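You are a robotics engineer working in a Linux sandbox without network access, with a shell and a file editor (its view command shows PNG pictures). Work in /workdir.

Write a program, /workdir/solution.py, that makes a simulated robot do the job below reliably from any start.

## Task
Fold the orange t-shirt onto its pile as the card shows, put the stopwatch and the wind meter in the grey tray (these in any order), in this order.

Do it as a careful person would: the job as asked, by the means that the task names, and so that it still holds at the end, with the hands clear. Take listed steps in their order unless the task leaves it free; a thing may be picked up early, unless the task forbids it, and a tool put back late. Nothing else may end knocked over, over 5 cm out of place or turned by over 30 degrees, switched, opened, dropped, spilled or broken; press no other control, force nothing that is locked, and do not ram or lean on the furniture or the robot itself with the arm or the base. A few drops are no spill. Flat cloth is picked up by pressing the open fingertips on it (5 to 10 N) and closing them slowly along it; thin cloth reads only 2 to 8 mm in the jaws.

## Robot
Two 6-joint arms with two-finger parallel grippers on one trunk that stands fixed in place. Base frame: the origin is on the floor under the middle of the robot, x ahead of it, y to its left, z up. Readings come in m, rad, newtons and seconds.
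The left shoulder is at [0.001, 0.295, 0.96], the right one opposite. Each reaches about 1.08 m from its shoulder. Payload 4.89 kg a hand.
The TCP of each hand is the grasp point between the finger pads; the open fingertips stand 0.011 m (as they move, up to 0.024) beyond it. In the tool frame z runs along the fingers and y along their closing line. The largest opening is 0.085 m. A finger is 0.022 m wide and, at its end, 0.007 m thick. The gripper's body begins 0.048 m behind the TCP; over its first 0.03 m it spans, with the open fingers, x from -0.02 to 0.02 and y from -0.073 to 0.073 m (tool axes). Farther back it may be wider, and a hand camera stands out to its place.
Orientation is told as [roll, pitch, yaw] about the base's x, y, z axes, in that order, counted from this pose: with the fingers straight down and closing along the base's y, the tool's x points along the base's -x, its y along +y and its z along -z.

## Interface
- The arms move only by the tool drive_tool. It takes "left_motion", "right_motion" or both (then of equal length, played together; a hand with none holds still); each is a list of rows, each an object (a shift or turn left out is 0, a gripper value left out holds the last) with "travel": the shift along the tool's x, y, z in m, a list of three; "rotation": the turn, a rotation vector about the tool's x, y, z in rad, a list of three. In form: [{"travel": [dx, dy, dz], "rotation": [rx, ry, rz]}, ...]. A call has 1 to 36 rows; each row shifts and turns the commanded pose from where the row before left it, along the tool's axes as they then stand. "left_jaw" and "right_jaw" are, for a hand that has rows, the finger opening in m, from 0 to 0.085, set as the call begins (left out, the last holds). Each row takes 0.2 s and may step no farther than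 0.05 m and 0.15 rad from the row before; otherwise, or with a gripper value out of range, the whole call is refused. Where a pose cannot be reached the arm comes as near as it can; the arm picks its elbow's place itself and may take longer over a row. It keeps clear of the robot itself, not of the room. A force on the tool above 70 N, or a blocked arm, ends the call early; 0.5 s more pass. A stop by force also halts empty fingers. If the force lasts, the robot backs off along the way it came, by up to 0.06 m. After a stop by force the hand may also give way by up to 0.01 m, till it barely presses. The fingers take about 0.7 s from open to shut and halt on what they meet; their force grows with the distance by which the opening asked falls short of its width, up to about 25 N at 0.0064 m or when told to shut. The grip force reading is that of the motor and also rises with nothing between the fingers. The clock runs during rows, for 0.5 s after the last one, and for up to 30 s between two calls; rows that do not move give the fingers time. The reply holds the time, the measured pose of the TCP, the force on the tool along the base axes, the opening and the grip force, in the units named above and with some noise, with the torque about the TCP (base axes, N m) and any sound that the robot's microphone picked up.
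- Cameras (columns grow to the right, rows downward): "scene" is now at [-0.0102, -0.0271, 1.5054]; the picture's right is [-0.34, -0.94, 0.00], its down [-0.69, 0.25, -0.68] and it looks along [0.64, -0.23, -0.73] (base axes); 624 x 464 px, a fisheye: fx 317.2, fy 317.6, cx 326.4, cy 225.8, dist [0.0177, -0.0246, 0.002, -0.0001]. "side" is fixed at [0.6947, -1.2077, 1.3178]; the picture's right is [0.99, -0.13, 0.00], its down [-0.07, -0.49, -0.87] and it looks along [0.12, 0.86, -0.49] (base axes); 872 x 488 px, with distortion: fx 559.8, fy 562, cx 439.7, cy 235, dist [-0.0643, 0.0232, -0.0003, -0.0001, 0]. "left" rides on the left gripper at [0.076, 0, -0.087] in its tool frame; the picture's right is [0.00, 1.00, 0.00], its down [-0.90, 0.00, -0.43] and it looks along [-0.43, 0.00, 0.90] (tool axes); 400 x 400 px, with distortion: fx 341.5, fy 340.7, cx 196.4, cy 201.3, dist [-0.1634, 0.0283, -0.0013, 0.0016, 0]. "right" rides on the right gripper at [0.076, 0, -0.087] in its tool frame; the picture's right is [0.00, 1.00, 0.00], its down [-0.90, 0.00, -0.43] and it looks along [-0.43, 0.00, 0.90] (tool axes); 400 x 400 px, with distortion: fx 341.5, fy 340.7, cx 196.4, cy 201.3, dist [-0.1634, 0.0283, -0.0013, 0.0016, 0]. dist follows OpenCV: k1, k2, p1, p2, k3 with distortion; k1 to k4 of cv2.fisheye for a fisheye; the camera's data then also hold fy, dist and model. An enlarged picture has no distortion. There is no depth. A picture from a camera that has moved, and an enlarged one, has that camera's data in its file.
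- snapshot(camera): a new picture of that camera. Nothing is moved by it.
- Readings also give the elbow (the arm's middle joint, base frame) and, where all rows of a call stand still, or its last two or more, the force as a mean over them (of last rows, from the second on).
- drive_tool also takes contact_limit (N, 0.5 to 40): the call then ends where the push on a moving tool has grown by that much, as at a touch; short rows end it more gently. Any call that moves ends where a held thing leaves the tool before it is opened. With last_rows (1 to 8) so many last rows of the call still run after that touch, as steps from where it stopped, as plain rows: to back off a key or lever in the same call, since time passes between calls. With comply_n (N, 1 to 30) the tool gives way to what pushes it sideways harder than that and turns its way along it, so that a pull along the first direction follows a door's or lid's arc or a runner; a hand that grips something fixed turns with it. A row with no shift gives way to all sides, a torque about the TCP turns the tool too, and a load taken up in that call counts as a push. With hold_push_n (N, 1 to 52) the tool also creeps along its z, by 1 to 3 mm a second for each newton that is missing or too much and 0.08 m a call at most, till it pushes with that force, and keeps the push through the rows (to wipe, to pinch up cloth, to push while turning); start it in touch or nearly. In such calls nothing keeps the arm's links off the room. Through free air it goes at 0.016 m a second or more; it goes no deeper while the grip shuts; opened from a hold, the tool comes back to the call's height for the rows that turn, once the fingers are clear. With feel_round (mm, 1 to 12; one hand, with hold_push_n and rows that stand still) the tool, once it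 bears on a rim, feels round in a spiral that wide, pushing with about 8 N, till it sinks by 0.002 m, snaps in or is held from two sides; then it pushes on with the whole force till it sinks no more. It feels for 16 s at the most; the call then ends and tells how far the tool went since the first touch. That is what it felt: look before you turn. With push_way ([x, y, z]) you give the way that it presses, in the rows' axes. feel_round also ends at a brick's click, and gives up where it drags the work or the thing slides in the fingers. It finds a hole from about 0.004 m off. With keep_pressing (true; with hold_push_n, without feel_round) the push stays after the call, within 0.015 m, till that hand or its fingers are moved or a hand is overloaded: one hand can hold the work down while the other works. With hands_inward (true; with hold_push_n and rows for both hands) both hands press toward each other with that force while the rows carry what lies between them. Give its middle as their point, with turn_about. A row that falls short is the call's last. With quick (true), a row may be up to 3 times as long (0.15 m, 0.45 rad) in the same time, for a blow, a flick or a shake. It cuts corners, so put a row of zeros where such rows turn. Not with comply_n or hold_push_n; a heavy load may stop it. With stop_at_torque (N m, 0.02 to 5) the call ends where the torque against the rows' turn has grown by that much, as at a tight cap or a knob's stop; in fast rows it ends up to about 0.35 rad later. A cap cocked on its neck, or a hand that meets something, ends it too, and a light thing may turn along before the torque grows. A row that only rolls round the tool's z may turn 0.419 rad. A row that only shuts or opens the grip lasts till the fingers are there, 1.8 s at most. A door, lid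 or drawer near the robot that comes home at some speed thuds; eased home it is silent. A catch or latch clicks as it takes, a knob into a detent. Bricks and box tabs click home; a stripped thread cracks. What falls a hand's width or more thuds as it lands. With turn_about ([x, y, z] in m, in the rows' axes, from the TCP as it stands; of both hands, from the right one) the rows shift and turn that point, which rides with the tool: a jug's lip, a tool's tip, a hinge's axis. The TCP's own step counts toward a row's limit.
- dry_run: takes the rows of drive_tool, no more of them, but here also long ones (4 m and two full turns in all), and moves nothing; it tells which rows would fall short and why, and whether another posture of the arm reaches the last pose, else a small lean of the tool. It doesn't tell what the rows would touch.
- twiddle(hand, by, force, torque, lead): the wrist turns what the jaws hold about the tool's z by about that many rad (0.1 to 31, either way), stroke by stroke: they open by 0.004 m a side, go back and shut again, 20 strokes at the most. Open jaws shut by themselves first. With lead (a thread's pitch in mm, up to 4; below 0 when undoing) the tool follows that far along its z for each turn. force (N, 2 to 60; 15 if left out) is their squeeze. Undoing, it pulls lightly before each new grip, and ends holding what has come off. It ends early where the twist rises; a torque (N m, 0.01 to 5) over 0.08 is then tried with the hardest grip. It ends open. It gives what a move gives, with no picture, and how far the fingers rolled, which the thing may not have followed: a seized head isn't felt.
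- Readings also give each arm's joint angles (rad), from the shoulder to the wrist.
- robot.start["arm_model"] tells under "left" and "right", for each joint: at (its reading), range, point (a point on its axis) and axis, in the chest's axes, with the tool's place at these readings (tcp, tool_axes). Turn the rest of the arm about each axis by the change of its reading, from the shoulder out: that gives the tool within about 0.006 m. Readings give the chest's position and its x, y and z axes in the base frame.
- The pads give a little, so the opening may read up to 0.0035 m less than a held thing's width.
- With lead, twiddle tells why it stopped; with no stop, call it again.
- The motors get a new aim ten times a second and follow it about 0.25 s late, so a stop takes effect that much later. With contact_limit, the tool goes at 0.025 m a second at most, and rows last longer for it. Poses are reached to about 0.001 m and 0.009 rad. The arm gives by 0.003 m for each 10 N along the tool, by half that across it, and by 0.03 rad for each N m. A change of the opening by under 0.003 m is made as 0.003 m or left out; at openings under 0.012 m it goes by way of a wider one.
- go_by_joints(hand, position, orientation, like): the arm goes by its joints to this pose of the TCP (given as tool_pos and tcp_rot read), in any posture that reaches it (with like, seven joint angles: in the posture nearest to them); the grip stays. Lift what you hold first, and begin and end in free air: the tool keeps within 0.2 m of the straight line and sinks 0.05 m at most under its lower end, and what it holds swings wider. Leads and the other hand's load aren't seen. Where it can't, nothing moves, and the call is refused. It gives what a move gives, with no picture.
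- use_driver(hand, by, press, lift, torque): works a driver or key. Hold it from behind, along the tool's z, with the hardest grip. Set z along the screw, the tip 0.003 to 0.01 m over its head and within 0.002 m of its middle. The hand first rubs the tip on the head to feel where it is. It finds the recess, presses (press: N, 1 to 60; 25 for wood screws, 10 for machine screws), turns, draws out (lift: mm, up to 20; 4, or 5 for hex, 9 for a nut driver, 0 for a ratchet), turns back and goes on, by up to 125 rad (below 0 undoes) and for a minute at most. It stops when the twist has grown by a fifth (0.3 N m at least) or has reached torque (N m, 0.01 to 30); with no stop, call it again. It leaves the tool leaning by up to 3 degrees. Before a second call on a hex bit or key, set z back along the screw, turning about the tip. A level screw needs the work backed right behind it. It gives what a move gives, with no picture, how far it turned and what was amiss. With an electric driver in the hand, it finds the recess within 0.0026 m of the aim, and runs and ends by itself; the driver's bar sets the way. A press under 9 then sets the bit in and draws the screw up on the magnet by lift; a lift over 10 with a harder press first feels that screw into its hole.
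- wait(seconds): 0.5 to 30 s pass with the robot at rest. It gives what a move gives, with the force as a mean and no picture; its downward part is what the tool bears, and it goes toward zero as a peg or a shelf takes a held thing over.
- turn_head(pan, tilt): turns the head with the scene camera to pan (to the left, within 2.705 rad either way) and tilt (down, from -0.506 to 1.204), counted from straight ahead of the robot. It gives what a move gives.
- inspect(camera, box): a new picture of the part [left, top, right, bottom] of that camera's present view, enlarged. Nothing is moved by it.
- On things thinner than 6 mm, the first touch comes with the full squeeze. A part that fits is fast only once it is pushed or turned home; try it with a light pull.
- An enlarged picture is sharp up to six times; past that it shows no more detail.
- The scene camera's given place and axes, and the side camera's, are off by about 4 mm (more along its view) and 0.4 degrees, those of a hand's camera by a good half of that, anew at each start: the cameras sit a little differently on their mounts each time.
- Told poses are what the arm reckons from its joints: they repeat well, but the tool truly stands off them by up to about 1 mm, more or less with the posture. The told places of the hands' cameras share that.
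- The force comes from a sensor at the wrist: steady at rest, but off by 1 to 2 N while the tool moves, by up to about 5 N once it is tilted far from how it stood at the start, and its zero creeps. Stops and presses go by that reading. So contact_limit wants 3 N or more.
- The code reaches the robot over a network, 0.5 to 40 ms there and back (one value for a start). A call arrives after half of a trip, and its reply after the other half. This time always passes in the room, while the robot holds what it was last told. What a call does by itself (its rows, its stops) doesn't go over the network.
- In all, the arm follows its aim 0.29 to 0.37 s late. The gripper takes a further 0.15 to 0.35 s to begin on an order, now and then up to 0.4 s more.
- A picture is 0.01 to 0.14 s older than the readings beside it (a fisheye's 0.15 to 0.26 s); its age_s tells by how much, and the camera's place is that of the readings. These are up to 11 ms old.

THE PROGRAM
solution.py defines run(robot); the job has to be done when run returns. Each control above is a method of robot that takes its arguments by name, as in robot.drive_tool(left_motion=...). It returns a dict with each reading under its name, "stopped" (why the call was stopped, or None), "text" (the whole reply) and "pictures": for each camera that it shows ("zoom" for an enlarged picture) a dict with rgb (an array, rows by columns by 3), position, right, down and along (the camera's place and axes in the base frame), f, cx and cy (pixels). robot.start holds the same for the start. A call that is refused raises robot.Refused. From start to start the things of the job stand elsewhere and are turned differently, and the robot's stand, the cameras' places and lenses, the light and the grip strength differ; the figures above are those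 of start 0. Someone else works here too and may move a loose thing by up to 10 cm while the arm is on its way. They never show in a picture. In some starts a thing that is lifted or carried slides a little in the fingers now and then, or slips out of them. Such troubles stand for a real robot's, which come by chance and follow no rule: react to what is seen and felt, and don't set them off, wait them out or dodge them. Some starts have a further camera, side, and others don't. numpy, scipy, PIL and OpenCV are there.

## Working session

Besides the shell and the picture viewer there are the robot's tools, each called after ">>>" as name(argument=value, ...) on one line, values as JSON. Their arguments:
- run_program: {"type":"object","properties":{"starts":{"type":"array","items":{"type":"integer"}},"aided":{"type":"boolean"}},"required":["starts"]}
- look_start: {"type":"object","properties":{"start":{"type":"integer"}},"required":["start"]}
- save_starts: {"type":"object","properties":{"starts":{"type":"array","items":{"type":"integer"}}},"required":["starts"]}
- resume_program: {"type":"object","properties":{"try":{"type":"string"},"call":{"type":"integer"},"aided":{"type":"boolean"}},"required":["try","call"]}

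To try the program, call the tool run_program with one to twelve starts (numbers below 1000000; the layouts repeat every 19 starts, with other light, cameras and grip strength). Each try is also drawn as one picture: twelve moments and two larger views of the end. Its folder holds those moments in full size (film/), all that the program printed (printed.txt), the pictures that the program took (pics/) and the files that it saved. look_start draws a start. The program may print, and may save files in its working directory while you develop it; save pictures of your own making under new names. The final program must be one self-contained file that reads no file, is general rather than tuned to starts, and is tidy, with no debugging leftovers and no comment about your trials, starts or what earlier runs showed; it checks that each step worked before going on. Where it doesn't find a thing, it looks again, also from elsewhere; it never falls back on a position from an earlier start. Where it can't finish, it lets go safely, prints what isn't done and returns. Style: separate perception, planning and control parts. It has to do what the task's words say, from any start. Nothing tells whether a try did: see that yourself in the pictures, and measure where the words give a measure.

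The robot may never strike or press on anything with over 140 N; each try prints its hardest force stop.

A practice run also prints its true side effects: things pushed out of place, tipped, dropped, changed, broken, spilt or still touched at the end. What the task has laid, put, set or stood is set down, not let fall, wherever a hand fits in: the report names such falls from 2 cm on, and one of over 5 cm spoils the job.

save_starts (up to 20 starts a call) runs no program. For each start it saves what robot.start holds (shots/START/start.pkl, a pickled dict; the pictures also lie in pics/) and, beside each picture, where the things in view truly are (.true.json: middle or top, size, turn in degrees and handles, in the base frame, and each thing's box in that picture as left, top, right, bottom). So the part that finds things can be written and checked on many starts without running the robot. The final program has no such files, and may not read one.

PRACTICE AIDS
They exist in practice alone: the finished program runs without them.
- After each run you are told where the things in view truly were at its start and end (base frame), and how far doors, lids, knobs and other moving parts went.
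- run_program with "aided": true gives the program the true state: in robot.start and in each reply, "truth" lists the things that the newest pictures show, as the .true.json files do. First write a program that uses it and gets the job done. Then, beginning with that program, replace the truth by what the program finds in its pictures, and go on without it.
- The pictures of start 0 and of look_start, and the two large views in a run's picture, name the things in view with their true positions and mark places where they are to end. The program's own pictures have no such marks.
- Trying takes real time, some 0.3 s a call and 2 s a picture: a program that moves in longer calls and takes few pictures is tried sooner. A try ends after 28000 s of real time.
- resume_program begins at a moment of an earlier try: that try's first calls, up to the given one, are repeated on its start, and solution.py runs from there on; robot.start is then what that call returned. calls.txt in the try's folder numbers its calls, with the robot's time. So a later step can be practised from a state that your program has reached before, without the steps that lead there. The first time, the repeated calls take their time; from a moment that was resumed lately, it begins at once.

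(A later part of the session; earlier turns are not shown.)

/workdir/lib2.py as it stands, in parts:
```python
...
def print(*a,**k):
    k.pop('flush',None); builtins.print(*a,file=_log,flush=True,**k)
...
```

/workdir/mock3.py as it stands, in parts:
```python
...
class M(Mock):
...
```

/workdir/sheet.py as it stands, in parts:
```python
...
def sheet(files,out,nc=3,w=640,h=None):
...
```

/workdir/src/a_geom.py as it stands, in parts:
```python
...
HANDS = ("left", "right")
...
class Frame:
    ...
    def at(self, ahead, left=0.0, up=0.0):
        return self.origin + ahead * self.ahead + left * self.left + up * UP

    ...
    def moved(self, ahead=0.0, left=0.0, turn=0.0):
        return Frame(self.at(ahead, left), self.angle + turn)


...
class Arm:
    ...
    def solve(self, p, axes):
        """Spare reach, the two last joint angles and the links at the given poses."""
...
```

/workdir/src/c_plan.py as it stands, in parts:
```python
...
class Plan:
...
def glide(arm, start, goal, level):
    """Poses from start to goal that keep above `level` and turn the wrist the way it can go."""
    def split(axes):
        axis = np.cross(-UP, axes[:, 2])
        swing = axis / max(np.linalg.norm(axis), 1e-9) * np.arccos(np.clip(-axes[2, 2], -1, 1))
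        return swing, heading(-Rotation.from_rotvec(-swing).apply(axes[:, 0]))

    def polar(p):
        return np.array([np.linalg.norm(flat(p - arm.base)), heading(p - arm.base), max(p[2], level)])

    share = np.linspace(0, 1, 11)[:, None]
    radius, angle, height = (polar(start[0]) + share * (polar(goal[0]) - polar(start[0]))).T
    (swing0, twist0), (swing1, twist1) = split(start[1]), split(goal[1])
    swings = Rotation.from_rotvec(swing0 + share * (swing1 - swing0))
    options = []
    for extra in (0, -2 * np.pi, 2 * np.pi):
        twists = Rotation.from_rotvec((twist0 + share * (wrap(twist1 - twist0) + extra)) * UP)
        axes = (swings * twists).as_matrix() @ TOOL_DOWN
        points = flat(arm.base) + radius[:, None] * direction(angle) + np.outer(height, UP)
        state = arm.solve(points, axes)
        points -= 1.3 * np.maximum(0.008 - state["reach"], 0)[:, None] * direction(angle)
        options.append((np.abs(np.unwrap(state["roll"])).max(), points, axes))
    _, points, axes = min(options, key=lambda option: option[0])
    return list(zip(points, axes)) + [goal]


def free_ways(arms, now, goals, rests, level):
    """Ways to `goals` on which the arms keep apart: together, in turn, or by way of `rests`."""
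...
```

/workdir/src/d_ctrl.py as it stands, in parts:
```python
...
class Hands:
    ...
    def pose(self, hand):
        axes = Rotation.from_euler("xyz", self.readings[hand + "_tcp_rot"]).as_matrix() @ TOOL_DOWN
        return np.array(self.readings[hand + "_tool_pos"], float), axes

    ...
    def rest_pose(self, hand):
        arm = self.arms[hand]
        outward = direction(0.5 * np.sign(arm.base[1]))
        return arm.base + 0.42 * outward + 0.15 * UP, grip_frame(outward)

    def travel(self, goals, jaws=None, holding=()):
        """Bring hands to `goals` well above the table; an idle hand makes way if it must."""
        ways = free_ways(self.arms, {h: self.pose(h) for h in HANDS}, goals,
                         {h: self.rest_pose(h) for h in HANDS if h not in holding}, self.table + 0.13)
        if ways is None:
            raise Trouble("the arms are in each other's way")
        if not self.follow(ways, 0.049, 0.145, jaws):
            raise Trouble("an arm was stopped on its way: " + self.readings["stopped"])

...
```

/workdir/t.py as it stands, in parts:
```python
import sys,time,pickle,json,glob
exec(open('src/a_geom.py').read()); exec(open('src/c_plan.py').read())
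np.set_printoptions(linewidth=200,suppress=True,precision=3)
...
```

```bash
cd /workdir && cat mock.py && python3 mock3.py 1 && tail -30 /tmp/m/log.txt | cut -c1-220; nproc
```

```text
"""kinematic stand-in for the robot, to catch program errors before a slow run"""
import pickle,json,sys,numpy as np,glob
from scipy.spatial.transform import Rotation as Rot
R0=np.diag([-1.,1.,-1.])
class Mock:
    class Refused(Exception): pass
    def __init__(s,k):
        s.start=pickle.load(open(f'/workdir/shots/{k}/start.pkl','rb')); s.st=dict(s.start)
        s.start['truth']=[t for f in glob.glob(f'/workdir/shots/{k}/pics/*.true.json') for t in json.load(open(f))['things']]
    def drive_tool(s,**a):
        n=0
        for h in('left','right'):
            rows=a.get(h+'_motion')
            if not rows: continue
            n=len(rows); assert n<=36
            p=np.array(s.st[h+'_tool_pos']);R=Rot.from_euler('xyz',s.st[h+'_tcp_rot']).as_matrix()@R0
            for r in rows:
                t=np.array(r.get('travel',[0,0,0.]));w=np.array(r.get('rotation',[0,0,0.])); k=3 if a.get('quick') else 1
                assert np.linalg.norm(t)<=0.05*k and np.linalg.norm(w)<=0.15*k,(t,w)
                p=p+R@t;R=R@Rot.from_rotvec(w).as_matrix()
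            s.st[h+'_tool_pos']=p.round(4).tolist();s.st[h+'_tcp_rot']=Rot.from_matrix(R@R0).as_euler('xyz').round(3).tolist()
            if h+'_jaw' in a: s.st[h+'_opening']=max(a[h+'_jaw'],0.004)
        s.st['time_s']+=0.5+0.2*n
        return dict(s.st)
    def snapshot(s,camera): return dict(s.st,truth=s.start['truth'])
    def inspect(s,camera,box): return dict(s.st,truth=s.start['truth'])
if __name__=='__main__':
    import os; os.makedirs('/tmp/m',exist_ok=True); os.chdir('/tmp/m')
    g={}; exec(compile(open('/workdir/solution.py').read(),'solution.py','exec'),g)
    for k in sys.argv[1:]: g['run'](Mock(int(k)))
set_jaws<pinch t=35.7 r=4 |l [0.877, -0.055, 0.768] F[0.0, 0.0, 0.0] op 0.0040 g 0 |r [0.956, -0.374, 0.766] F[0.0, 0.0, 0.0] op 0.0040 g 0 
main<run t=39.2 r=4 |l [0.768, -0.064, 0.767] F[0.0, 0.0, 0.0] op 0.0040 g 0 |r [0.713, -0.373, 0.773] F[0.0, 0.0, 0.0] op 0.0040 g 0 
set_jaws<main t=39.9 r=4 |l [0.768, -0.064, 0.767] F[0.0, 0.0, 0.0] op 0.0140 g 0 |r [0.713, -0.373, 0.773] F[0.0, 0.0, 0.0] op 0.0140 g 0 
main<run t=40.8 r=4 |l [0.728, -0.065, 0.773] F[0.0, 0.0, 0.0] op 0.0140 g 0 |r [0.673, -0.374, 0.779] F[0.0, 0.0, 0.0] op 0.0140 g 0 
main<run t=44.7 r=4 |l [0.732, -0.065, 0.851] F[0.0, 0.0, 0.0] op 0.0040 g 0 |r [0.676, -0.376, 0.857] F[0.0, 0.0, 0.0] op 0.0040 g 0 
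travel<look t=47.6 r=4 |r [0.676, -0.293, 1.142] F[0.0, 0.0, 0.0] op 0.0850 g 0 
STRIP L 0.490 W 0.205 [-0.     0.103]
PLAN cost 0.43 slack -0.000 {'right': 1, 'left': 1} right cpu 7.7
travel<pinch t=55.3 r=8 |l [0.501, 0.585, 1.08] F[0.0, 0.0, 0.0] op 0.0040 g 0 |r [0.771, -0.081, 0.904] F[0.0, 0.0, 0.0] op 0.0320 g 0 
travel<pinch t=57.2 r=8 |l [0.429, 0.622, 1.11] F[0.0, 0.0, 0.0] op 0.0040 g 0 |r [0.78, -0.046, 0.785] F[0.0, 0.0, 0.0] op 0.0320 g 0 
pinch<pinch_both t=57.9 r=8 |r [0.78, -0.046, 0.77] F[0.0, 0.0, 0.0] op 0.0320 g 0 
set_jaws<pinch t=58.8 r=8 |r [0.78, -0.046, 0.77] F[0.0, 0.0, 0.0] op 0.0040 g 0 
pinch_both<main t=59.5 r=8 |r [0.783, -0.047, 0.777] F[0.0, 0.0, 0.0] op 0.0040 g 0 
Traceback (most recent call last):
  File "solution.py", line 789, in run
    try: main(robot)
         ~~~~^^^^^^^
  File "solution.py", line 771, in main
    b.pinch_both(P,0.032,0.006); c=F.at(L*0.75-drag,0,0.012)
    ~~~~~~~~~~~~^^^^^^^^^^^^^^^
  File "solution.py", line 696, in pinch_both
    return {**found, **self.pinch({second: keys[second]}, opening, [first], layers)}
                       ~~~~~~~~~~^^^^^^^^^^^^^^^^^^^^^^^^^^^^^^^^^^^^^^^^^^^^^^^^^^
  File "solution.py", line 682, in pinch
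    self.travel(at(layers + 0.015), {h: opening for h in poses}, holding)
    ~~~~~~~~~~~^^^^^^^^^^^^^^^^^^^^^^^^^^^^^^^^^^^^^^^^^^^^^^^^^^^^^^^^^^
  File "solution.py", line 667, in travel
    raise Trouble("the arms are in each other's way")
Trouble: the arms are in each other's way

2
```

```bash
cd /workdir && python3 - <<'E'
s=open('src/c_plan.py').read()
s=s.replace("""    share = np.linspace(0, 1, 11)[:, None]
    radius, angle, height = (polar(start[0]) + share * (polar(goal[0]) - polar(start[0]))).T
""","""    share = np.linspace(0, 1, 11)[:, None]
    before = goal[0] + goal[1][:, 2] * max(level - goal[0][2], 0) / min(goal[1][2, 2], -0.7)
    radius, angle, height = (polar(start[0]) + share * (polar(before) - polar(start[0]))).T
""")
open('src/c_plan.py','w').write(s)
E
cat src/a_geom.py src/b_see.py src/c_plan.py src/d_ctrl.py src/z_dev.py src/keys.py exp/e6.py > solution.py; python3 mock3.py 1 17 0 8 && grep -E "WARN|Trouble|PLAN" /tmp/m/log.txt | cut -c1-220
```

```text
PLAN cost 0.54 slack -0.000 {'left': 1, 'right': 1} left cpu 4.8
PLAN cost 0.02 slack -0.000 {'left': 1, 'right': 1} left cpu 1.1
PLAN cost 0.43 slack -0.000 {'right': 1, 'left': 1} right cpu 6.9
    raise Trouble("the arms are in each other's way")
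Trouble: the arms are in each other's way
PLAN cost 0.66 slack -0.000 {'left': 1, 'right': 1} left cpu 2.2
PLAN cost 3.23 slack -0.003 {'left': 1, 'right': 1} left cpu 2.1
PLAN cost 0.63 slack -0.000 {'right': -1, 'left': 1} right cpu 7.2
    raise Trouble("the arms are in each other's way")
Trouble: the arms are in each other's way
PLAN cost 0.54 slack -0.000 {'left': 1, 'right': 1} left cpu 4.4
PLAN cost 0.42 slack -0.000 {'left': -1, 'right': 1} left cpu 1.5
PLAN cost 0.17 slack -0.000 {'right': 1, 'left': 1} right cpu 1.9
PLAN cost 0.03 slack -0.000 {'left': 1} left cpu 0.0
PLAN cost 2.03 slack -0.000 {'right': 1, 'left': -1} right cpu 9.6
PLAN cost 2.54 slack -0.002 {'right': -1, 'left': -1} right cpu 3.0
PLAN cost 1.11 slack -0.000 {'left': -1, 'right': -1} right cpu 4.4
PLAN cost 0.00 slack 0.014 {'left': -1} left cpu 0.0
```

```bash
cd /workdir && cat > /tmp/dbg.py <<'E'
import sys; sys.path.insert(0,'/workdir'); sys.argv=['x']
import mock3 as m, numpy as np
g=m.g; Frame=g['Frame']; S={}
g['cloth_outline']=lambda *a:np.zeros((3,3)); g['zoom']=lambda *a:None
def open_side(o,G,side):
    E=G.moved(0,-side*0.103); S.update(G=G,n=0,side=side); return E,0.287,E.at(0.283,side*0.32),E.at(0.387,side*0.377)
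def fit_box(o,a):
    S['n']+=1; return (S['G'],0.49,0.205) if S['n']==1 else (S['G'].moved(0.245-(0.235 if S['side']>0 else 0.29)),0.245,0.205)
g.update(open_side=open_side,fit_box=fit_box)
fw=g['free_ways']
def f(arms,now,goals,rests,level):
    r=fw(arms,now,goals,rests,level)
    if r is None:
        np.set_printoptions(precision=3,suppress=True)
        print('now',now,'goals',goals)
        w=g['glide'](arms['left'],now['left'],goals['left'],level)
        sr=arms['right'].solve(*now['right'])
        for p,R in w: print(p,R[:,2],g['gap'](arms['left'].solve(p,R),sr))
        print(sr['links'])
    return r
g['free_ways']=f
g['run'](m.M(1))
E
python3 /tmp/dbg.py
```

```text
now {'left': (array([0.429, 0.622, 1.11 ]), array([[-0.878, -0.479,  0.   ],
       [-0.479,  0.878,  0.   ],
       [ 0.   ,  0.   , -1.   ]])), 'right': (array([ 0.783, -0.047,  0.777]), array([[ 0.04 , -0.992, -0.117],
       [-0.998, -0.034, -0.055],
       [ 0.051,  0.119, -0.992]]))} goals {'left': (array([ 0.639, -0.043,  0.786]), array([[ 0.03 , -0.999,  0.016],
       [-0.904, -0.034, -0.426],
       [ 0.426, -0.001, -0.905]]))}
[0.429 0.622 1.11 ] [ 0.  0. -1.] 0.38692566094367487
[0.477 0.59  1.086] [ 0.002 -0.044 -0.999] 0.39281994538016296
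[0.522 0.55  1.062] [ 0.003 -0.088 -0.996] 0.395402431934627
[0.563 0.501 1.038] [ 0.005 -0.132 -0.991] 0.39562920052413375
[0.598 0.445 1.014] [ 0.006 -0.175 -0.985] 0.3936594081875956
[0.627 0.382 0.99 ] [ 0.008 -0.218 -0.976] 0.35971347102375495
[0.649 0.313 0.966] [ 0.01  -0.261 -0.965] 0.2838516832377051
[0.661 0.239 0.942] [ 0.011 -0.303 -0.953] 0.2067629897353665
[0.664 0.16  0.918] [ 0.013 -0.345 -0.939] 0.13044015049527335
[0.656 0.079 0.894] [ 0.014 -0.386 -0.923] 0.058902832754133286
[ 0.638 -0.004  0.87 ] [ 0.016 -0.426 -0.905] 0.014454908569593757
[ 0.639 -0.043  0.786] [ 0.016 -0.426 -0.905] 0.03398444131877723
[[[ 0.017 -0.289  0.96 ]
  [ 0.368 -0.174  1.171]]

 [[ 0.363 -0.161  1.171]
  [ 0.411 -0.305  1.171]]

 [[ 0.411 -0.305  1.171]
  [ 0.758 -0.192  1.03 ]]

 [[ 0.764 -0.211  1.03 ]
  [ 0.717 -0.064  1.03 ]]

 [[ 0.698 -0.07   1.032]
  [ 0.811 -0.034  1.017]]

 [[ 0.813 -0.032  1.037]
  [ 0.797 -0.04   0.901]]

 [[ 0.826 -0.042  0.847]
  [ 0.757 -0.044  0.855]]

 [[ 0.795 -0.041  0.886]
  [ 0.797 -0.119  0.875]]

 [[ 0.791 -0.043  0.846]
  [ 0.783 -0.047  0.777]]]
```

```bash
cd /workdir && python3 - <<'E'
s=open('src/d_ctrl.py').read()
s=s.replace("""        ways = free_ways(self.arms, {h: self.pose(h) for h in HANDS}, goals,
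                         {h: self.rest_pose(h) for h in HANDS if h not in holding}, self.table + 0.13)
        if ways is None:
""","""        now = {h: self.pose(h) for h in HANDS}
        rests = {h: self.rest_pose(h) for h in HANDS if h not in holding}
        ways = (free_ways(self.arms, now, goals, rests, self.table + 0.13)
                or free_ways(self.arms, now, goals, rests, self.table + 0.06))
        if ways is None:
""")
open('src/d_ctrl.py','w').write(s)
E
cat src/a_geom.py src/b_see.py src/c_plan.py src/d_ctrl.py src/z_dev.py src/keys.py exp/e6.py > solution.py; python3 mock3.py 1 17 2 4 11 13 6 && grep -E "WARN|Trouble|PLAN" /tmp/m/log.txt | cut -c1-220
```

```text
PLAN cost 0.54 slack -0.000 {'left': 1, 'right': 1} left cpu 4.4
PLAN cost 0.02 slack -0.000 {'left': 1, 'right': 1} left cpu 0.9
PLAN cost 0.43 slack -0.000 {'right': 1, 'left': 1} right cpu 6.8
PLAN cost 0.03 slack -0.000 {'left': 1} left cpu 0.0
PLAN cost 0.66 slack -0.000 {'left': 1, 'right': 1} left cpu 2.2
PLAN cost 3.23 slack -0.003 {'left': 1, 'right': 1} left cpu 2.0
PLAN cost 0.63 slack -0.000 {'right': -1, 'left': 1} right cpu 6.6
PLAN cost 0.19 slack -0.000 {'left': 1} left cpu 0.0
PLAN cost 0.55 slack -0.000 {'left': 1, 'right': 1} left cpu 4.8
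PLAN cost 0.42 slack -0.000 {'left': -1, 'right': 1} left cpu 1.3
PLAN cost 0.41 slack -0.000 {'right': 1, 'left': 1} right cpu 7.4
PLAN cost 0.03 slack -0.000 {'left': 1} left cpu 0.0
PLAN cost 0.58 slack -0.000 {'left': 1, 'right': 1} left cpu 2.8
PLAN cost 0.08 slack -0.000 {'left': 1, 'right': 1} left cpu 1.3
PLAN cost 0.24 slack -0.000 {'right': 1, 'left': 1} right cpu 1.6
PLAN cost 0.09 slack -0.000 {'left': 1} left cpu 0.0
PLAN cost 1.98 slack -0.000 {'right': 1, 'left': -1} right cpu 10.4
PLAN cost 0.02 slack -0.000 {'right': -1, 'left': 1} right cpu 0.7
PLAN cost 1.11 slack -0.000 {'left': -1, 'right': -1} right cpu 4.0
PLAN cost 0.00 slack 0.014 {'left': -1} left cpu 0.0
PLAN cost 0.44 slack -0.000 {'right': 1, 'left': -1} right cpu 7.5
PLAN cost 0.02 slack -0.000 {'right': -1, 'left': 1} right cpu 1.4
PLAN cost 1.49 slack -0.000 {'left': -1, 'right': -1} right cpu 3.4
PLAN cost 0.00 slack 0.014 {'left': -1} left cpu 0.0
PLAN cost 0.66 slack -0.000 {'left': 1, 'right': 1} left cpu 2.2
PLAN cost 1.28 slack -0.001 {'left': -1, 'right': 1} left cpu 2.1
PLAN cost 0.36 slack -0.000 {'right': 1, 'left': 1} right cpu 3.7
PLAN cost 0.19 slack -0.000 {'left': 1} left cpu 0.1
```

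>>> run_program(starts=[0,1,2,4,6,17,8,13,11], aided=true)

```text
start 0: the program ran to its end; ended at 138 s after 51 calls; force stops 0; side effects: none; picture: runs/009_start0/film.png
truly, at the start (base frame, m): orange t-shirt middle [0.869, -0.23, 0.742], its own corners (two of the hem, then the upper outer ends) [[0.609, -0.047, 0.742], [0.609, -0.412, 0.743], [0.996, -0.504, 0.743], [0.996, 0.045, 0.743]], the middle of its top edge [1.093, -0.23, 0.742], 100% lying open; stopwatch middle [0.806, -0.457, 0.749], turned -58.0 degrees; grey tray top [0.738, 0.119, 0.744], turned -106.0 degrees; wind meter middle [0.794, -0.681, 0.749], turned 108.0 degrees; open day tray middle [0.738, 0.119, 0.752], turned -106.0 degrees; folded orange t-shirt middle [0.97, 0.178, 0.771], turned -89.0 degrees
truly, at the end (base frame, m): orange t-shirt middle [0.98, 0.171, 0.801], its own corners (two of the hem, then the upper outer ends) [[1.065, 0.201, 0.788], [1.08, 0.16, 0.783], [0.977, 0.174, 0.801], [0.994, 0.096, 0.806]], the middle of its top edge [1.09, 0.146, 0.78], 23% lying open; stopwatch middle [0.861, -0.706, 0.758], turned -68.0 degrees; grey tray top [0.738, 0.119, 0.744], turned -106.0 degrees; wind meter middle [0.793, -0.681, 0.749], turned 108.0 degrees; folded orange t-shirt middle [0.97, 0.178, 0.771], turned -89.0 degrees; folded orange t-shirt middle [0.978, 0.182, 0.75], turned -91.0 degrees; open day tray middle [0.738, 0.119, 0.752], turned -106.0 degrees; swash plate middle [0.995, 0.355, 0.749], turned -90.0 degrees; bearing block middle [0.925, 0.385, 0.746], turned -90.0 degrees; blue tool box lid middle [1.273, 0.205, 1.01], turned to -0.0 degrees (shut 0.0, open 100.0); shaft collar middle [0.99, 0.435, 0.747], turned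 -90.0 degrees; rotor head middle [1.08, 0.42, 0.755], turned -90.0 degrees; spare receiver pack middle [0.19, -0.67, 0.74], turned 5.0 degrees; blue tool box middle [1.281, 0.202, 0.855], turned 65.0 degrees
truly, parts that move: blue tool box lid turns from 0 (shut) to 100 (open) degrees: -0 at the start, -0 to -0 on the way, -0 at the end; blue tool box latch turns from 0 (shut) to 80 (open) degrees: -0 at the start, -0 to -0 on the way, -0 at the end

start 1: the program ran to its end; ended at 146 s after 57 calls; force stops 0; side effects: none; picture: runs/009_start1/film.png
truly, at the start (base frame, m): orange t-shirt middle [0.869, -0.23, 0.742], its own corners (two of the hem, then the upper outer ends) [[0.609, -0.047, 0.742], [0.609, -0.412, 0.743], [0.996, -0.504, 0.743], [0.996, 0.045, 0.743]], the middle of its top edge [1.093, -0.23, 0.742], 100% lying open; stopwatch middle [0.835, -0.533, 0.749], turned -12.0 degrees; grey tray top [0.694, 0.09, 0.744], turned -89.0 degrees; wind meter middle [0.733, -0.642, 0.749], turned -81.0 degrees; open day tray middle [0.694, 0.09, 0.752], turned -89.0 degrees
truly, at the end (base frame, m): orange t-shirt middle [0.868, 0.097, 0.776], its own corners (two of the hem, then the upper outer ends) [[0.926, 0.033, 0.756], [0.844, 0.169, 0.796], [0.785, 0.073, 0.768], [0.869, 0.015, 0.745]], the middle of its top edge [0.792, -0.051, 0.742], 33% lying open; stopwatch middle [0.861, -0.699, 0.749], turned -4.0 degrees; grey tray top [0.906, 0.195, 0.801], turned 179.0 degrees; wind meter middle [0.733, -0.642, 0.749], turned -81.0 degrees; open day tray middle [0.906, 0.196, 0.809], turned 179.0 degrees; folded orange t-shirt middle [0.92, 0.176, 0.771], turned -89.0 degrees; folded orange t-shirt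 middle [0.929, 0.18, 0.75], turned -92.0 degrees; swash plate middle [0.995, 0.355, 0.749], turned -90.0 degrees; bearing block middle [0.925, 0.385, 0.746], turned -90.0 degrees; blue tool box lid middle [1.273, 0.205, 1.01], turned to -0.0 degrees (shut 0.0, open 100.0); rotor head middle [1.08, 0.42, 0.755], turned -90.0 degrees; blue tool box middle [1.281, 0.202, 0.855], turned 65.0 degrees; spare receiver pack middle [0.19, -0.67, 0.74], turned 5.0 degrees
truly, parts that move: blue tool box lid turns from 0 (shut) to 100 (open) degrees: -0 at the start, -0 to -0 on the way, -0 at the end

start 2: the program ran to its end; ended at 135 s after 55 calls; force stops 0; side effects: none; picture: runs/009_start2/film.png
truly, at the start (base frame, m): orange t-shirt middle [0.869, -0.23, 0.742], its own corners (two of the hem, then the upper outer ends) [[0.609, -0.047, 0.742], [0.609, -0.412, 0.743], [0.996, -0.504, 0.743], [0.996, 0.045, 0.743]], the middle of its top edge [1.093, -0.23, 0.742], 100% lying open; stopwatch middle [0.724, -0.572, 0.749], turned -121.0 degrees; grey tray top [0.717, 0.093, 0.744], turned -94.0 degrees; wind meter middle [0.878, -0.605, 0.749], turned 12.0 degrees; open day tray middle [0.717, 0.093, 0.752], turned -94.0 degrees; folded orange t-shirt middle [0.97, 0.178, 0.771], turned -89.0 degrees; folded orange t-shirt middle [0.978, 0.182, 0.75], turned -91.0 degrees
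truly, at the end (base frame, m): orange t-shirt middle [0.987, 0.182, 0.804], its own corners (two of the hem, then the upper outer ends) [[1.097, 0.232, 0.757], [1.056, 0.124, 0.783], [0.961, 0.173, 0.806], [1.014, 0.128, 0.817]], the middle of its top edge [1.097, 0.16, 0.793], 21% lying open; stopwatch middle [0.68, -0.699, 0.749], turned -107.0 degrees; grey tray top [0.719, 0.037, 0.744], turned -92.0 degrees; wind meter middle [0.878, -0.605, 0.749], turned 12.0 degrees; folded orange t-shirt middle [0.969, 0.178, 0.771], turned -89.0 degrees; folded orange t-shirt middle [0.978, 0.182, 0.75], turned -91.0 degrees; open day tray middle [0.719, 0.037, 0.752], turned -92.0 degrees; swash plate middle [0.995, 0.355, 0.749], turned -90.0 degrees; bearing block middle [0.925, 0.385, 0.746], turned -90.0 degrees; blue tool box lid middle [1.273, 0.205, 1.01], turned to -0.0 degrees (shut 0.0, open 100.0); rotor head middle [1.08, 0.42, 0.755], turned -90.0 degrees; blue tool box middle [1.281, 0.202, 0.855], turned 65.0 degrees; spare receiver pack middle [0.19, -0.67, 0.74], turned 5.0 degrees
truly, parts that move: blue tool box lid turns from 0 (shut) to 100 (open) degrees: -0 at the start, -0 to -0 on the way, -0 at the end; blue tool box latch turns from 0 (shut) to 80 (open) degrees: -0 at the start, -0 to -0 on the way, -0 at the end

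start 4: the program ran to its end; ended at 128 s after 52 calls; force stops 0; side effects: none; picture: runs/009_start4/film.png
truly, at the start (base frame, m): orange t-shirt middle [0.869, -0.28, 0.742], its own corners (two of the hem, then the upper outer ends) [[0.609, -0.097, 0.742], [0.61, -0.462, 0.743], [0.996, -0.554, 0.743], [0.996, -0.005, 0.743]], the middle of its top edge [1.093, -0.28, 0.742], 100% lying open; stopwatch middle [0.759, -0.508, 0.749], turned -118.0 degrees; grey tray top [0.698, 0.044, 0.744], turned -93.0 degrees; wind meter middle [0.833, -0.644, 0.749], turned 173.0 degrees; open day tray middle [0.698, 0.044, 0.752], turned -93.0 degrees
truly, at the end (base frame, m): orange t-shirt middle [0.988, 0.133, 0.802], its own corners (two of the hem, then the upper outer ends) [[1.074, 0.161, 0.783], [1.083, 0.116, 0.789], [1.003, 0.172, 0.799], [1.005, 0.069, 0.804]], the middle of its top edge [1.102, 0.111, 0.785], 22% lying open; stopwatch middle [0.681, -0.75, 0.749], turned -106.0 degrees; grey tray top [0.699, -0.012, 0.744], turned -91.0 degrees; wind meter middle [0.833, -0.644, 0.749], turned 173.0 degrees; folded orange t-shirt middle [0.97, 0.128, 0.771], turned -89.0 degrees; folded orange t-shirt middle [0.978, 0.132, 0.75], turned -91.0 degrees; swash plate middle [0.995, 0.305, 0.749], turned -90.0 degrees; bearing block middle [0.925, 0.335, 0.746], turned -90.0 degrees; open day tray middle [0.699, -0.012, 0.752], turned -91.0 degrees; blue tool box lid middle [1.273, 0.155, 1.01], turned to -0.0 degrees (shut 0.0, open 100.0); rotor head middle [1.08, 0.37, 0.755], turned -90.0 degrees; blue tool box middle [1.281, 0.152, 0.855], turned 65.0 degrees
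truly, parts that move: blue tool box lid turns from 0 (shut) to 100 (open) degrees: -0 at the start, -0 to -0 on the way, -0 at the end; blue tool box latch turns from 0 (shut) to 80 (open) degrees: -0 at the start, -0 to -0 on the way, -0 at the end

start 6: the program ran to its end; ended at 136 s after 55 calls; force stops 1, the hardest at 79 N; side effects: none; picture: runs/009_start6/film.png
truly, at the start (base frame, m): orange t-shirt middle [0.869, -0.33, 0.742], its own corners (two of the hem, then the upper outer ends) [[0.609, -0.147, 0.742], [0.61, -0.512, 0.743], [0.996, -0.604, 0.743], [0.996, -0.055, 0.743]], the middle of its top edge [1.093, -0.33, 0.742], 100% lying open; stopwatch middle [0.822, -0.599, 0.749], turned -54.0 degrees; grey tray top [0.715, -0.002, 0.744], turned -88.0 degrees; wind meter middle [0.693, -0.597, 0.749], turned 92.0 degrees; open day tray middle [0.715, -0.002, 0.752], turned -88.0 degrees; folded orange t-shirt middle [0.97, 0.078, 0.771], turned -89.0 degrees; folded orange t-shirt middle [0.978, 0.082, 0.75], turned -91.0 degrees
truly, at the end (base frame, m): orange t-shirt middle [1.001, 0.076, 0.807], its own corners (two of the hem, then the upper outer ends) [[1.022, 0.076, 0.783], [0.891, 0.075, 0.815], [1.028, 0.062, 0.823], [1.1, 0.056, 0.794]], the middle of its top edge [1.12, 0.127, 0.8], 21% lying open; stopwatch middle [0.861, -0.802, 0.749], turned -41.0 degrees; grey tray top [0.716, -0.061, 0.744], turned -88.0 degrees; wind meter middle [0.684, -0.712, 0.749], turned 97.0 degrees; folded orange t-shirt middle [0.97, 0.078, 0.771], turned -89.0 degrees; folded orange t-shirt middle [0.978, 0.082, 0.75], turned -91.0 degrees; open day tray middle [0.716, -0.061, 0.752], turned -88.0 degrees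; swash plate middle [0.995, 0.255, 0.749], turned -90.0 degrees; bearing block middle [0.925, 0.285, 0.746], turned -90.0 degrees; blue tool box lid middle [1.273, 0.105, 1.01], turned to -0.0 degrees (shut 0.0, open 100.0); shaft collar middle [0.99, 0.335, 0.747], turned -90.0 degrees; rotor head middle [1.08, 0.32, 0.755], turned -90.0 degrees; blue tool box middle [1.281, 0.102, 0.855], turned 65.0 degrees
truly, parts that move: blue tool box lid turns from 0 (shut) to 100 (open) degrees: -0 at the start, -0 to -0 on the way, -0 at the end; blue tool box latch turns from 0 (shut) to 80 (open) degrees: -0 at the start, -0 to -0 on the way, -0 at the end

start 17: the program ran to its end; ended at 143 s after 55 calls; force stops 0; side effects: none; picture: runs/009_start17/film.png
truly, at the start (base frame, m): orange t-shirt middle [0.869, -0.33, 0.742], its own corners (two of the hem, then the upper outer ends) [[0.609, -0.147, 0.742], [0.61, -0.512, 0.743], [0.996, -0.604, 0.743], [0.996, -0.055, 0.743]], the middle of its top edge [1.093, -0.33, 0.742], 100% lying open; stopwatch middle [0.831, -0.614, 0.749], turned -75.0 degrees; grey tray top [0.708, 0.016, 0.744], turned -85.0 degrees; wind meter middle [0.847, -0.721, 0.749], turned 128.0 degrees; open day tray middle [0.708, 0.016, 0.752], turned -85.0 degrees
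truly, at the end (base frame, m): orange t-shirt middle [1.016, 0.079, 0.8], its own corners (two of the hem, then the upper outer ends) [[1.102, 0.135, 0.742], [1.036, 0.034, 0.786], [1.132, 0.031, 0.749], [1.035, 0.033, 0.807]], the middle of its top edge [1.096, 0.051, 0.765], 24% lying open; stopwatch middle [0.679, -0.801, 0.749], turned -62.0 degrees; grey tray top [0.703, -0.051, 0.744], turned -82.0 degrees; wind meter middle [0.847, -0.721, 0.749], turned 128.0 degrees; folded orange t-shirt middle [0.969, 0.078, 0.771], turned -89.0 degrees; folded orange t-shirt middle [0.978, 0.082, 0.75], turned -91.0 degrees; open day tray middle [0.703, -0.051, 0.752], turned -82.0 degrees; swash plate middle [0.995, 0.255, 0.749], turned -90.0 degrees; bearing block middle [0.925, 0.285, 0.746], turned -90.0 degrees; blue tool box lid middle [1.273, 0.105, 1.01], turned to -0.0 degrees (shut 0.0, open 100.0); shaft collar middle [0.99, 0.335, 0.747], turned -90.0 degrees; rotor head middle [1.08, 0.32, 0.755], turned -90.0 degrees; blue tool box middle [1.281, 0.102, 0.855], turned 65.0 degrees
truly, parts that move: blue tool box lid turns from 0 (shut) to 100 (open) degrees: -0 at the start, -0 to -0 on the way, -0 at the end

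start 8: the program ran to its end; ended at 156 s after 54 calls; force stops 0; side effects: none; picture: runs/009_start8/film.png
truly, at the start (base frame, m): orange t-shirt middle [0.706, 0.523, 0.742], its own corners (two of the hem, then the upper outer ends) [[0.394, 0.468, 0.742], [0.652, 0.21, 0.743], [0.99, 0.418, 0.743], [0.602, 0.806, 0.743]], the middle of its top edge [0.865, 0.681, 0.742], 100% lying open; stopwatch middle [0.801, 0.263, 0.749], turned -46.0 degrees; grey tray top [0.351, 0.669, 0.744], turned -49.0 degrees; wind meter middle [0.847, 0.154, 0.749], turned 101.0 degrees; spare servo pack middle [0.445, -0.361, 0.74], turned 39.0 degrees; open day tray middle [0.351, 0.669, 0.752], turned -49.0 degrees; spare receiver pack middle [0.537, -0.269, 0.74], turned 50.0 degrees; folded orange t-shirt middle [0.49, 0.882, 0.771], turned -44.0 degrees
truly, at the end (base frame, m): orange t-shirt middle [0.497, 0.905, 0.806], its own corners (two of the hem, then the upper outer ends) [[0.42, 0.812, 0.801], [0.527, 0.916, 0.783], [0.533, 0.993, 0.808], [0.49, 0.945, 0.819]], the middle of its top edge [0.61, 0.948, 0.781], 22% lying open; stopwatch middle [0.834, 0.134, 0.768], turned 11.0 degrees; grey tray top [0.363, 0.681, 0.744], turned -49.0 degrees; wind meter middle [0.848, 0.154, 0.749], turned 102.0 degrees; folded orange t-shirt middle [0.49, 0.882, 0.771], turned -44.0 degrees; folded orange t-shirt middle [0.493, 0.891, 0.75], turned -46.0 degrees; blue tool box lid middle [0.685, 1.116, 1.01], turned to -0.0 degrees (shut 0.0, open 100.0); swash plate middle [0.382, 1.025, 0.749], turned -45.0 degrees; bearing block middle [0.311, 0.997, 0.746], turned -45.0 degrees; rotor head middle [0.396, 1.131, 0.755], turned -45.0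 degrees; shaft collar middle [0.322, 1.078, 0.747], turned -45.0 degrees; blue tool box middle [0.692, 1.119, 0.855], turned 110.0 degrees; open day tray middle [0.363, 0.681, 0.752], turned -49.0 degrees
truly, parts that move: blue tool box lid turns from 0 (shut) to 100 (open) degrees: -0 at the start, -0 to -0 on the way, -0 at the end

start 13: the program ran to its end; ended at 156 s after 59 calls; force stops 0; side effects: none; picture: runs/009_start13/film.png
truly, at the start (base frame, m): orange t-shirt middle [0.742, 0.487, 0.742], its own corners (two of the hem, then the upper outer ends) [[0.429, 0.433, 0.742], [0.687, 0.175, 0.743], [1.026, 0.383, 0.743], [0.637, 0.771, 0.743]], the middle of its top edge [0.9, 0.646, 0.742], 100% lying open; stopwatch middle [0.875, 0.29, 0.749], turned -65.0 degrees; grey tray top [0.398, 0.585, 0.744], turned -43.0 degrees; wind meter middle [0.992, 0.259, 0.749], turned 40.0 degrees; open day tray middle [0.398, 0.585, 0.752], turned -43.0 degrees; spare receiver pack middle [0.573, -0.304, 0.74], turned 50.0 degrees
truly, at the end (base frame, m): orange t-shirt middle [0.535, 0.862, 0.805], its own corners (two of the hem, then the upper outer ends) [[0.548, 0.867, 0.791], [0.621, 0.887, 0.783], [0.489, 0.909, 0.805], [0.569, 0.836, 0.821]], the middle of its top edge [0.598, 0.948, 0.815], 22% lying open; stopwatch middle [0.863, 0.097, 0.749], turned -11.0 degrees; grey tray top [0.398, 0.585, 0.744], turned -43.0 degrees; wind meter middle [0.992, 0.259, 0.749], turned 40.0 degrees; folded orange t-shirt middle [0.525, 0.846, 0.771], turned -44.0 degrees; folded orange t-shirt middle [0.528, 0.856, 0.75], turned -46.0 degrees; blue tool box lid middle [0.72, 1.08, 1.01], turned to -0.0 degrees (shut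 0.0, open 100.0); swash plate middle [0.417, 0.99, 0.749], turned -45.0 degrees; bearing block middle [0.346, 0.962, 0.746], turned -45.0 degrees; blue tool box middle [0.728, 1.083, 0.855], turned 110.0 degrees; rotor head middle [0.431, 1.096, 0.755], turned -45.0 degrees; shaft collar middle [0.357, 1.043, 0.747], turned -45.0 degrees; open day tray middle [0.398, 0.585, 0.752], turned -43.0 degrees; spare servo pack middle [0.481, -0.396, 0.74], turned 39.0 degrees
truly, parts that move: blue tool box lid turns from 0 (shut) to 100 (open) degrees: -0 at the start, -0 to -0 on the way, -0 at the end

start 11: the program ran to its end; ended at 141 s after 50 calls; force stops 0; side effects: none; picture: runs/009_start11/film.png
truly, at the start (base frame, m): orange t-shirt middle [0.706, 0.523, 0.742], its own corners (two of the hem, then the upper outer ends) [[0.394, 0.468, 0.742], [0.652, 0.21, 0.743], [0.99, 0.418, 0.743], [0.602, 0.806, 0.743]], the middle of its top edge [0.865, 0.681, 0.742], 100% lying open; stopwatch middle [0.982, 0.229, 0.749], turned 21.0 degrees; grey tray top [0.347, 0.62, 0.744], turned -45.0 degrees; wind meter middle [0.889, 0.19, 0.749], turned -137.0 degrees; open day tray middle [0.347, 0.62, 0.752], turned -45.0 degrees; spare servo pack middle [0.445, -0.361, 0.74], turned 39.0 degrees; spare receiver pack middle [0.537, -0.269, 0.74], turned 50.0 degrees; folded orange t-shirt middle [0.49, 0.882, 0.771], turned -44.0 degrees; folded orange t-shirt middle [0.493, 0.891, 0.75], turned -46.0 degrees
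truly, at the end (base frame, m): orange t-shirt middle [0.499, 0.896, 0.803], its own corners (two of the hem, then the upper outer ends) [[0.547, 0.934, 0.783], [0.541, 0.907, 0.783], [0.475, 0.948, 0.801], [0.532, 0.872, 0.811]], the middle of its top edge [0.576, 0.974, 0.816], 21% lying open; stopwatch middle [0.982, 0.229, 0.749], turned 21.0 degrees; grey tray top [0.347, 0.62, 0.744], turned -45.0 degrees; wind meter middle [0.889, 0.19, 0.749], turned -137.0 degrees; folded orange t-shirt middle [0.49, 0.882, 0.771], turned -44.0 degrees; folded orange t-shirt middle [0.493, 0.891, 0.75], turned -46.0 degrees; blue tool box lid middle [0.685, 1.116, 1.01], turned to -0.0 degrees (shut 0.0, open 100.0); swash plate middle [0.382, 1.025, 0.749], turned -45.0 degrees; bearing block middle [0.311, 0.997, 0.746], turned -45.0 degrees; rotor head middle [0.396, 1.131, 0.755], turned -45.0 degrees; shaft collar middle [0.322, 1.078, 0.747], turned -45.0 degrees; blue tool box middle [0.692, 1.119, 0.855], turned 110.0 degrees; open day tray middle [0.347, 0.62, 0.752], turned -45.0 degrees; blue tool box latch middle [0.747, 1.23, 0.977], turned to -0.0 degrees (shut 0.0, open 80.0)
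truly, parts that move: blue tool box lid turns from 0 (shut) to 100 (open) degrees: -0 at the start, -0 to -0 on the way, -0 at the end; blue tool box latch turns from 0 (shut) to 80 (open) degrees: -0 at the start, -0 to -0 on the way, -0 at the end
```

```bash
cd /workdir; ls runs/009_start0 runs/009_start0/pics; cat sheet.py; for k in 0 1 2 4 6 17 8 13 11; do echo == $k; grep -E "^(OPEN|STRIP|PACKET|Trouble|[0-9]+ )" runs/009_start$k/log.txt | cut -c1-200; done
python3 -c "
from sheet import sheet
sheet([f'runs/009_start{k}/m_{i}.png' for k in (0,1,2,4,6) for i in (1,2,3,4)],'/tmp/s1.png',4,380,380)
sheet([f'runs/009_start{k}/m_{i}.png' for k in (17,8,13,11) for i in (1,2,3,4)],'/tmp/s2.png',4,380,380)"
```

```text
runs/009_start0:
calls.txt
film
film.png
log.txt
m_1.png
m_2.png
m_3.png
m_4.png
pics
printed.txt
solution.py

runs/009_start0/pics:
000_left.json
000_left.png
000_right.json
000_right.png
000_scene.json
000_scene.png
000_side.json
000_side.png
019_right.json
019_right.png
026_zoom.json
026_zoom.png
032_right.json
032_right.png
033_zoom.json
033_zoom.png
040_zoom.json
040_zoom.png
043_zoom.json
043_zoom.png
048_left.json
048_left.png
049_zoom.json
049_zoom.png
060_zoom.json
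060_zoom.png
062_zoom.json
062_zoom.png
067_zoom.json
067_zoom.png
069_left.json
069_left.png
import sys,glob,cv2,numpy as np,os
def sheet(files,out,nc=3,w=640,h=None):
    ims=[]
    for f in files:
        im=cv2.imread(f); s=w/im.shape[1]
        hh=h or int(w*0.6)
        s=min(s,hh/im.shape[0]); im=cv2.resize(im,None,fx=s,fy=s,interpolation=cv2.INTER_AREA)
        c=np.zeros((hh,w,3),np.uint8); c[:im.shape[0],:im.shape[1]]=im[:hh,:w]
        cv2.putText(c,os.path.basename(f)[:-4],(5,18),0,0.6,(0,255,0),2); ims.append(c)
    while len(ims)%nc: ims.append(ims[0]*0)
    cv2.imwrite(out,np.vstack([np.hstack(ims[i:i+nc]) for i in range(0,len(ims),nc)]))
if __name__=='__main__':
    # sheet.py RUN [pattern] [nc] [w]
    d=sorted(glob.glob('runs/*'))[-1] if len(sys.argv)<2 or sys.argv[1]=='-' else glob.glob('runs/%s*'%sys.argv[1])[0]
    pats=(sys.argv[2] if len(sys.argv)>2 else '*').split(',')
    fs=sorted(set(f for p in pats for f in glob.glob(d+'/pics/'+p+'.png') if not os.path.basename(f).startswith('000')))
    sheet(fs,'pics/sheet.png',int(sys.argv[3]) if len(sys.argv)>3 else 3,int(sys.argv[4]) if len(sys.argv)>4 else 600); print(d,len(fs))
== 0
0 pleat 0
OPEN [ 0.005 -0.099] turn -0.4 seam 0.286 [0.272 0.319] [0.365 0.38 ]
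STRIP L 0.472 W 0.188 [0.005 0.079]
PACKET L 0.244 W 0.189 [-0.008 -0.015] drag 0.235
== 1
1 sweep 1
OPEN [-0.004 -0.103] turn 0.2 seam 0.292 [0.281 0.327] [0.376 0.387]
STRIP L 0.487 W 0.197 [-0.004  0.106]
PACKET L 0.300 W 0.179 [-0.017 -0.006] drag 0.235
== 2
2 pleat 1
OPEN [-0.006 -0.098] turn -0.4 seam 0.282 [0.28  0.327] [0.376 0.385]
STRIP L 0.480 W 0.185 [0.012 0.084]
PACKET L 0.249 W 0.186 [0.009 0.002] drag 0.235
== 4
4 sweep 0
OPEN [ 0.007 -0.105] turn -0.3 seam 0.285 [0.271 0.317] [0.363 0.377]
STRIP L 0.473 W 0.191 [0.005 0.075]
PACKET L 0.243 W 0.202 [ 0.001 -0.001] drag 0.235
== 6
6 pleat 0
OPEN [ 0.004 -0.102] turn 0.1 seam 0.286 [0.276 0.318] [0.369 0.376]
STRIP L 0.459 W 0.195 [0.022 0.102]
PACKET L 0.223 W 0.179 [-0.009 -0.048] drag 0.235
== 17
17 ridge 1
OPEN [ 0.005 -0.099] turn 0.7 seam 0.285 [0.271 0.318] [0.361 0.376]
STRIP L 0.477 W 0.204 [-0.001  0.108]
PACKET L 0.222 W 0.209 [0.006 0.012] drag 0.235
== 8
8 pleat 0
OPEN [0.    0.107] turn -0.1 seam 0.294 [ 0.279 -0.322] [ 0.373 -0.378]
STRIP L 0.475 W 0.193 [ 0.016 -0.088]
PACKET L 0.247 W 0.185 [-0.067  0.055] drag 0.29
== 13
13 sweep 1
OPEN [0.002 0.108] turn -0.9 seam 0.292 [ 0.278 -0.319] [ 0.369 -0.377]
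STRIP L 0.483 W 0.200 [-0.005 -0.096]
PACKET L 0.257 W 0.196 [-0.043  0.   ] drag 0.29
== 11
11 sweep 0
OPEN [0.001 0.108] turn -0.7 seam 0.291 [ 0.276 -0.318] [ 0.369 -0.375]
STRIP L 0.475 W 0.206 [ 0.008 -0.073]
PACKET L 0.249 W 0.210 [-0.043 -0.018] drag 0.29
```

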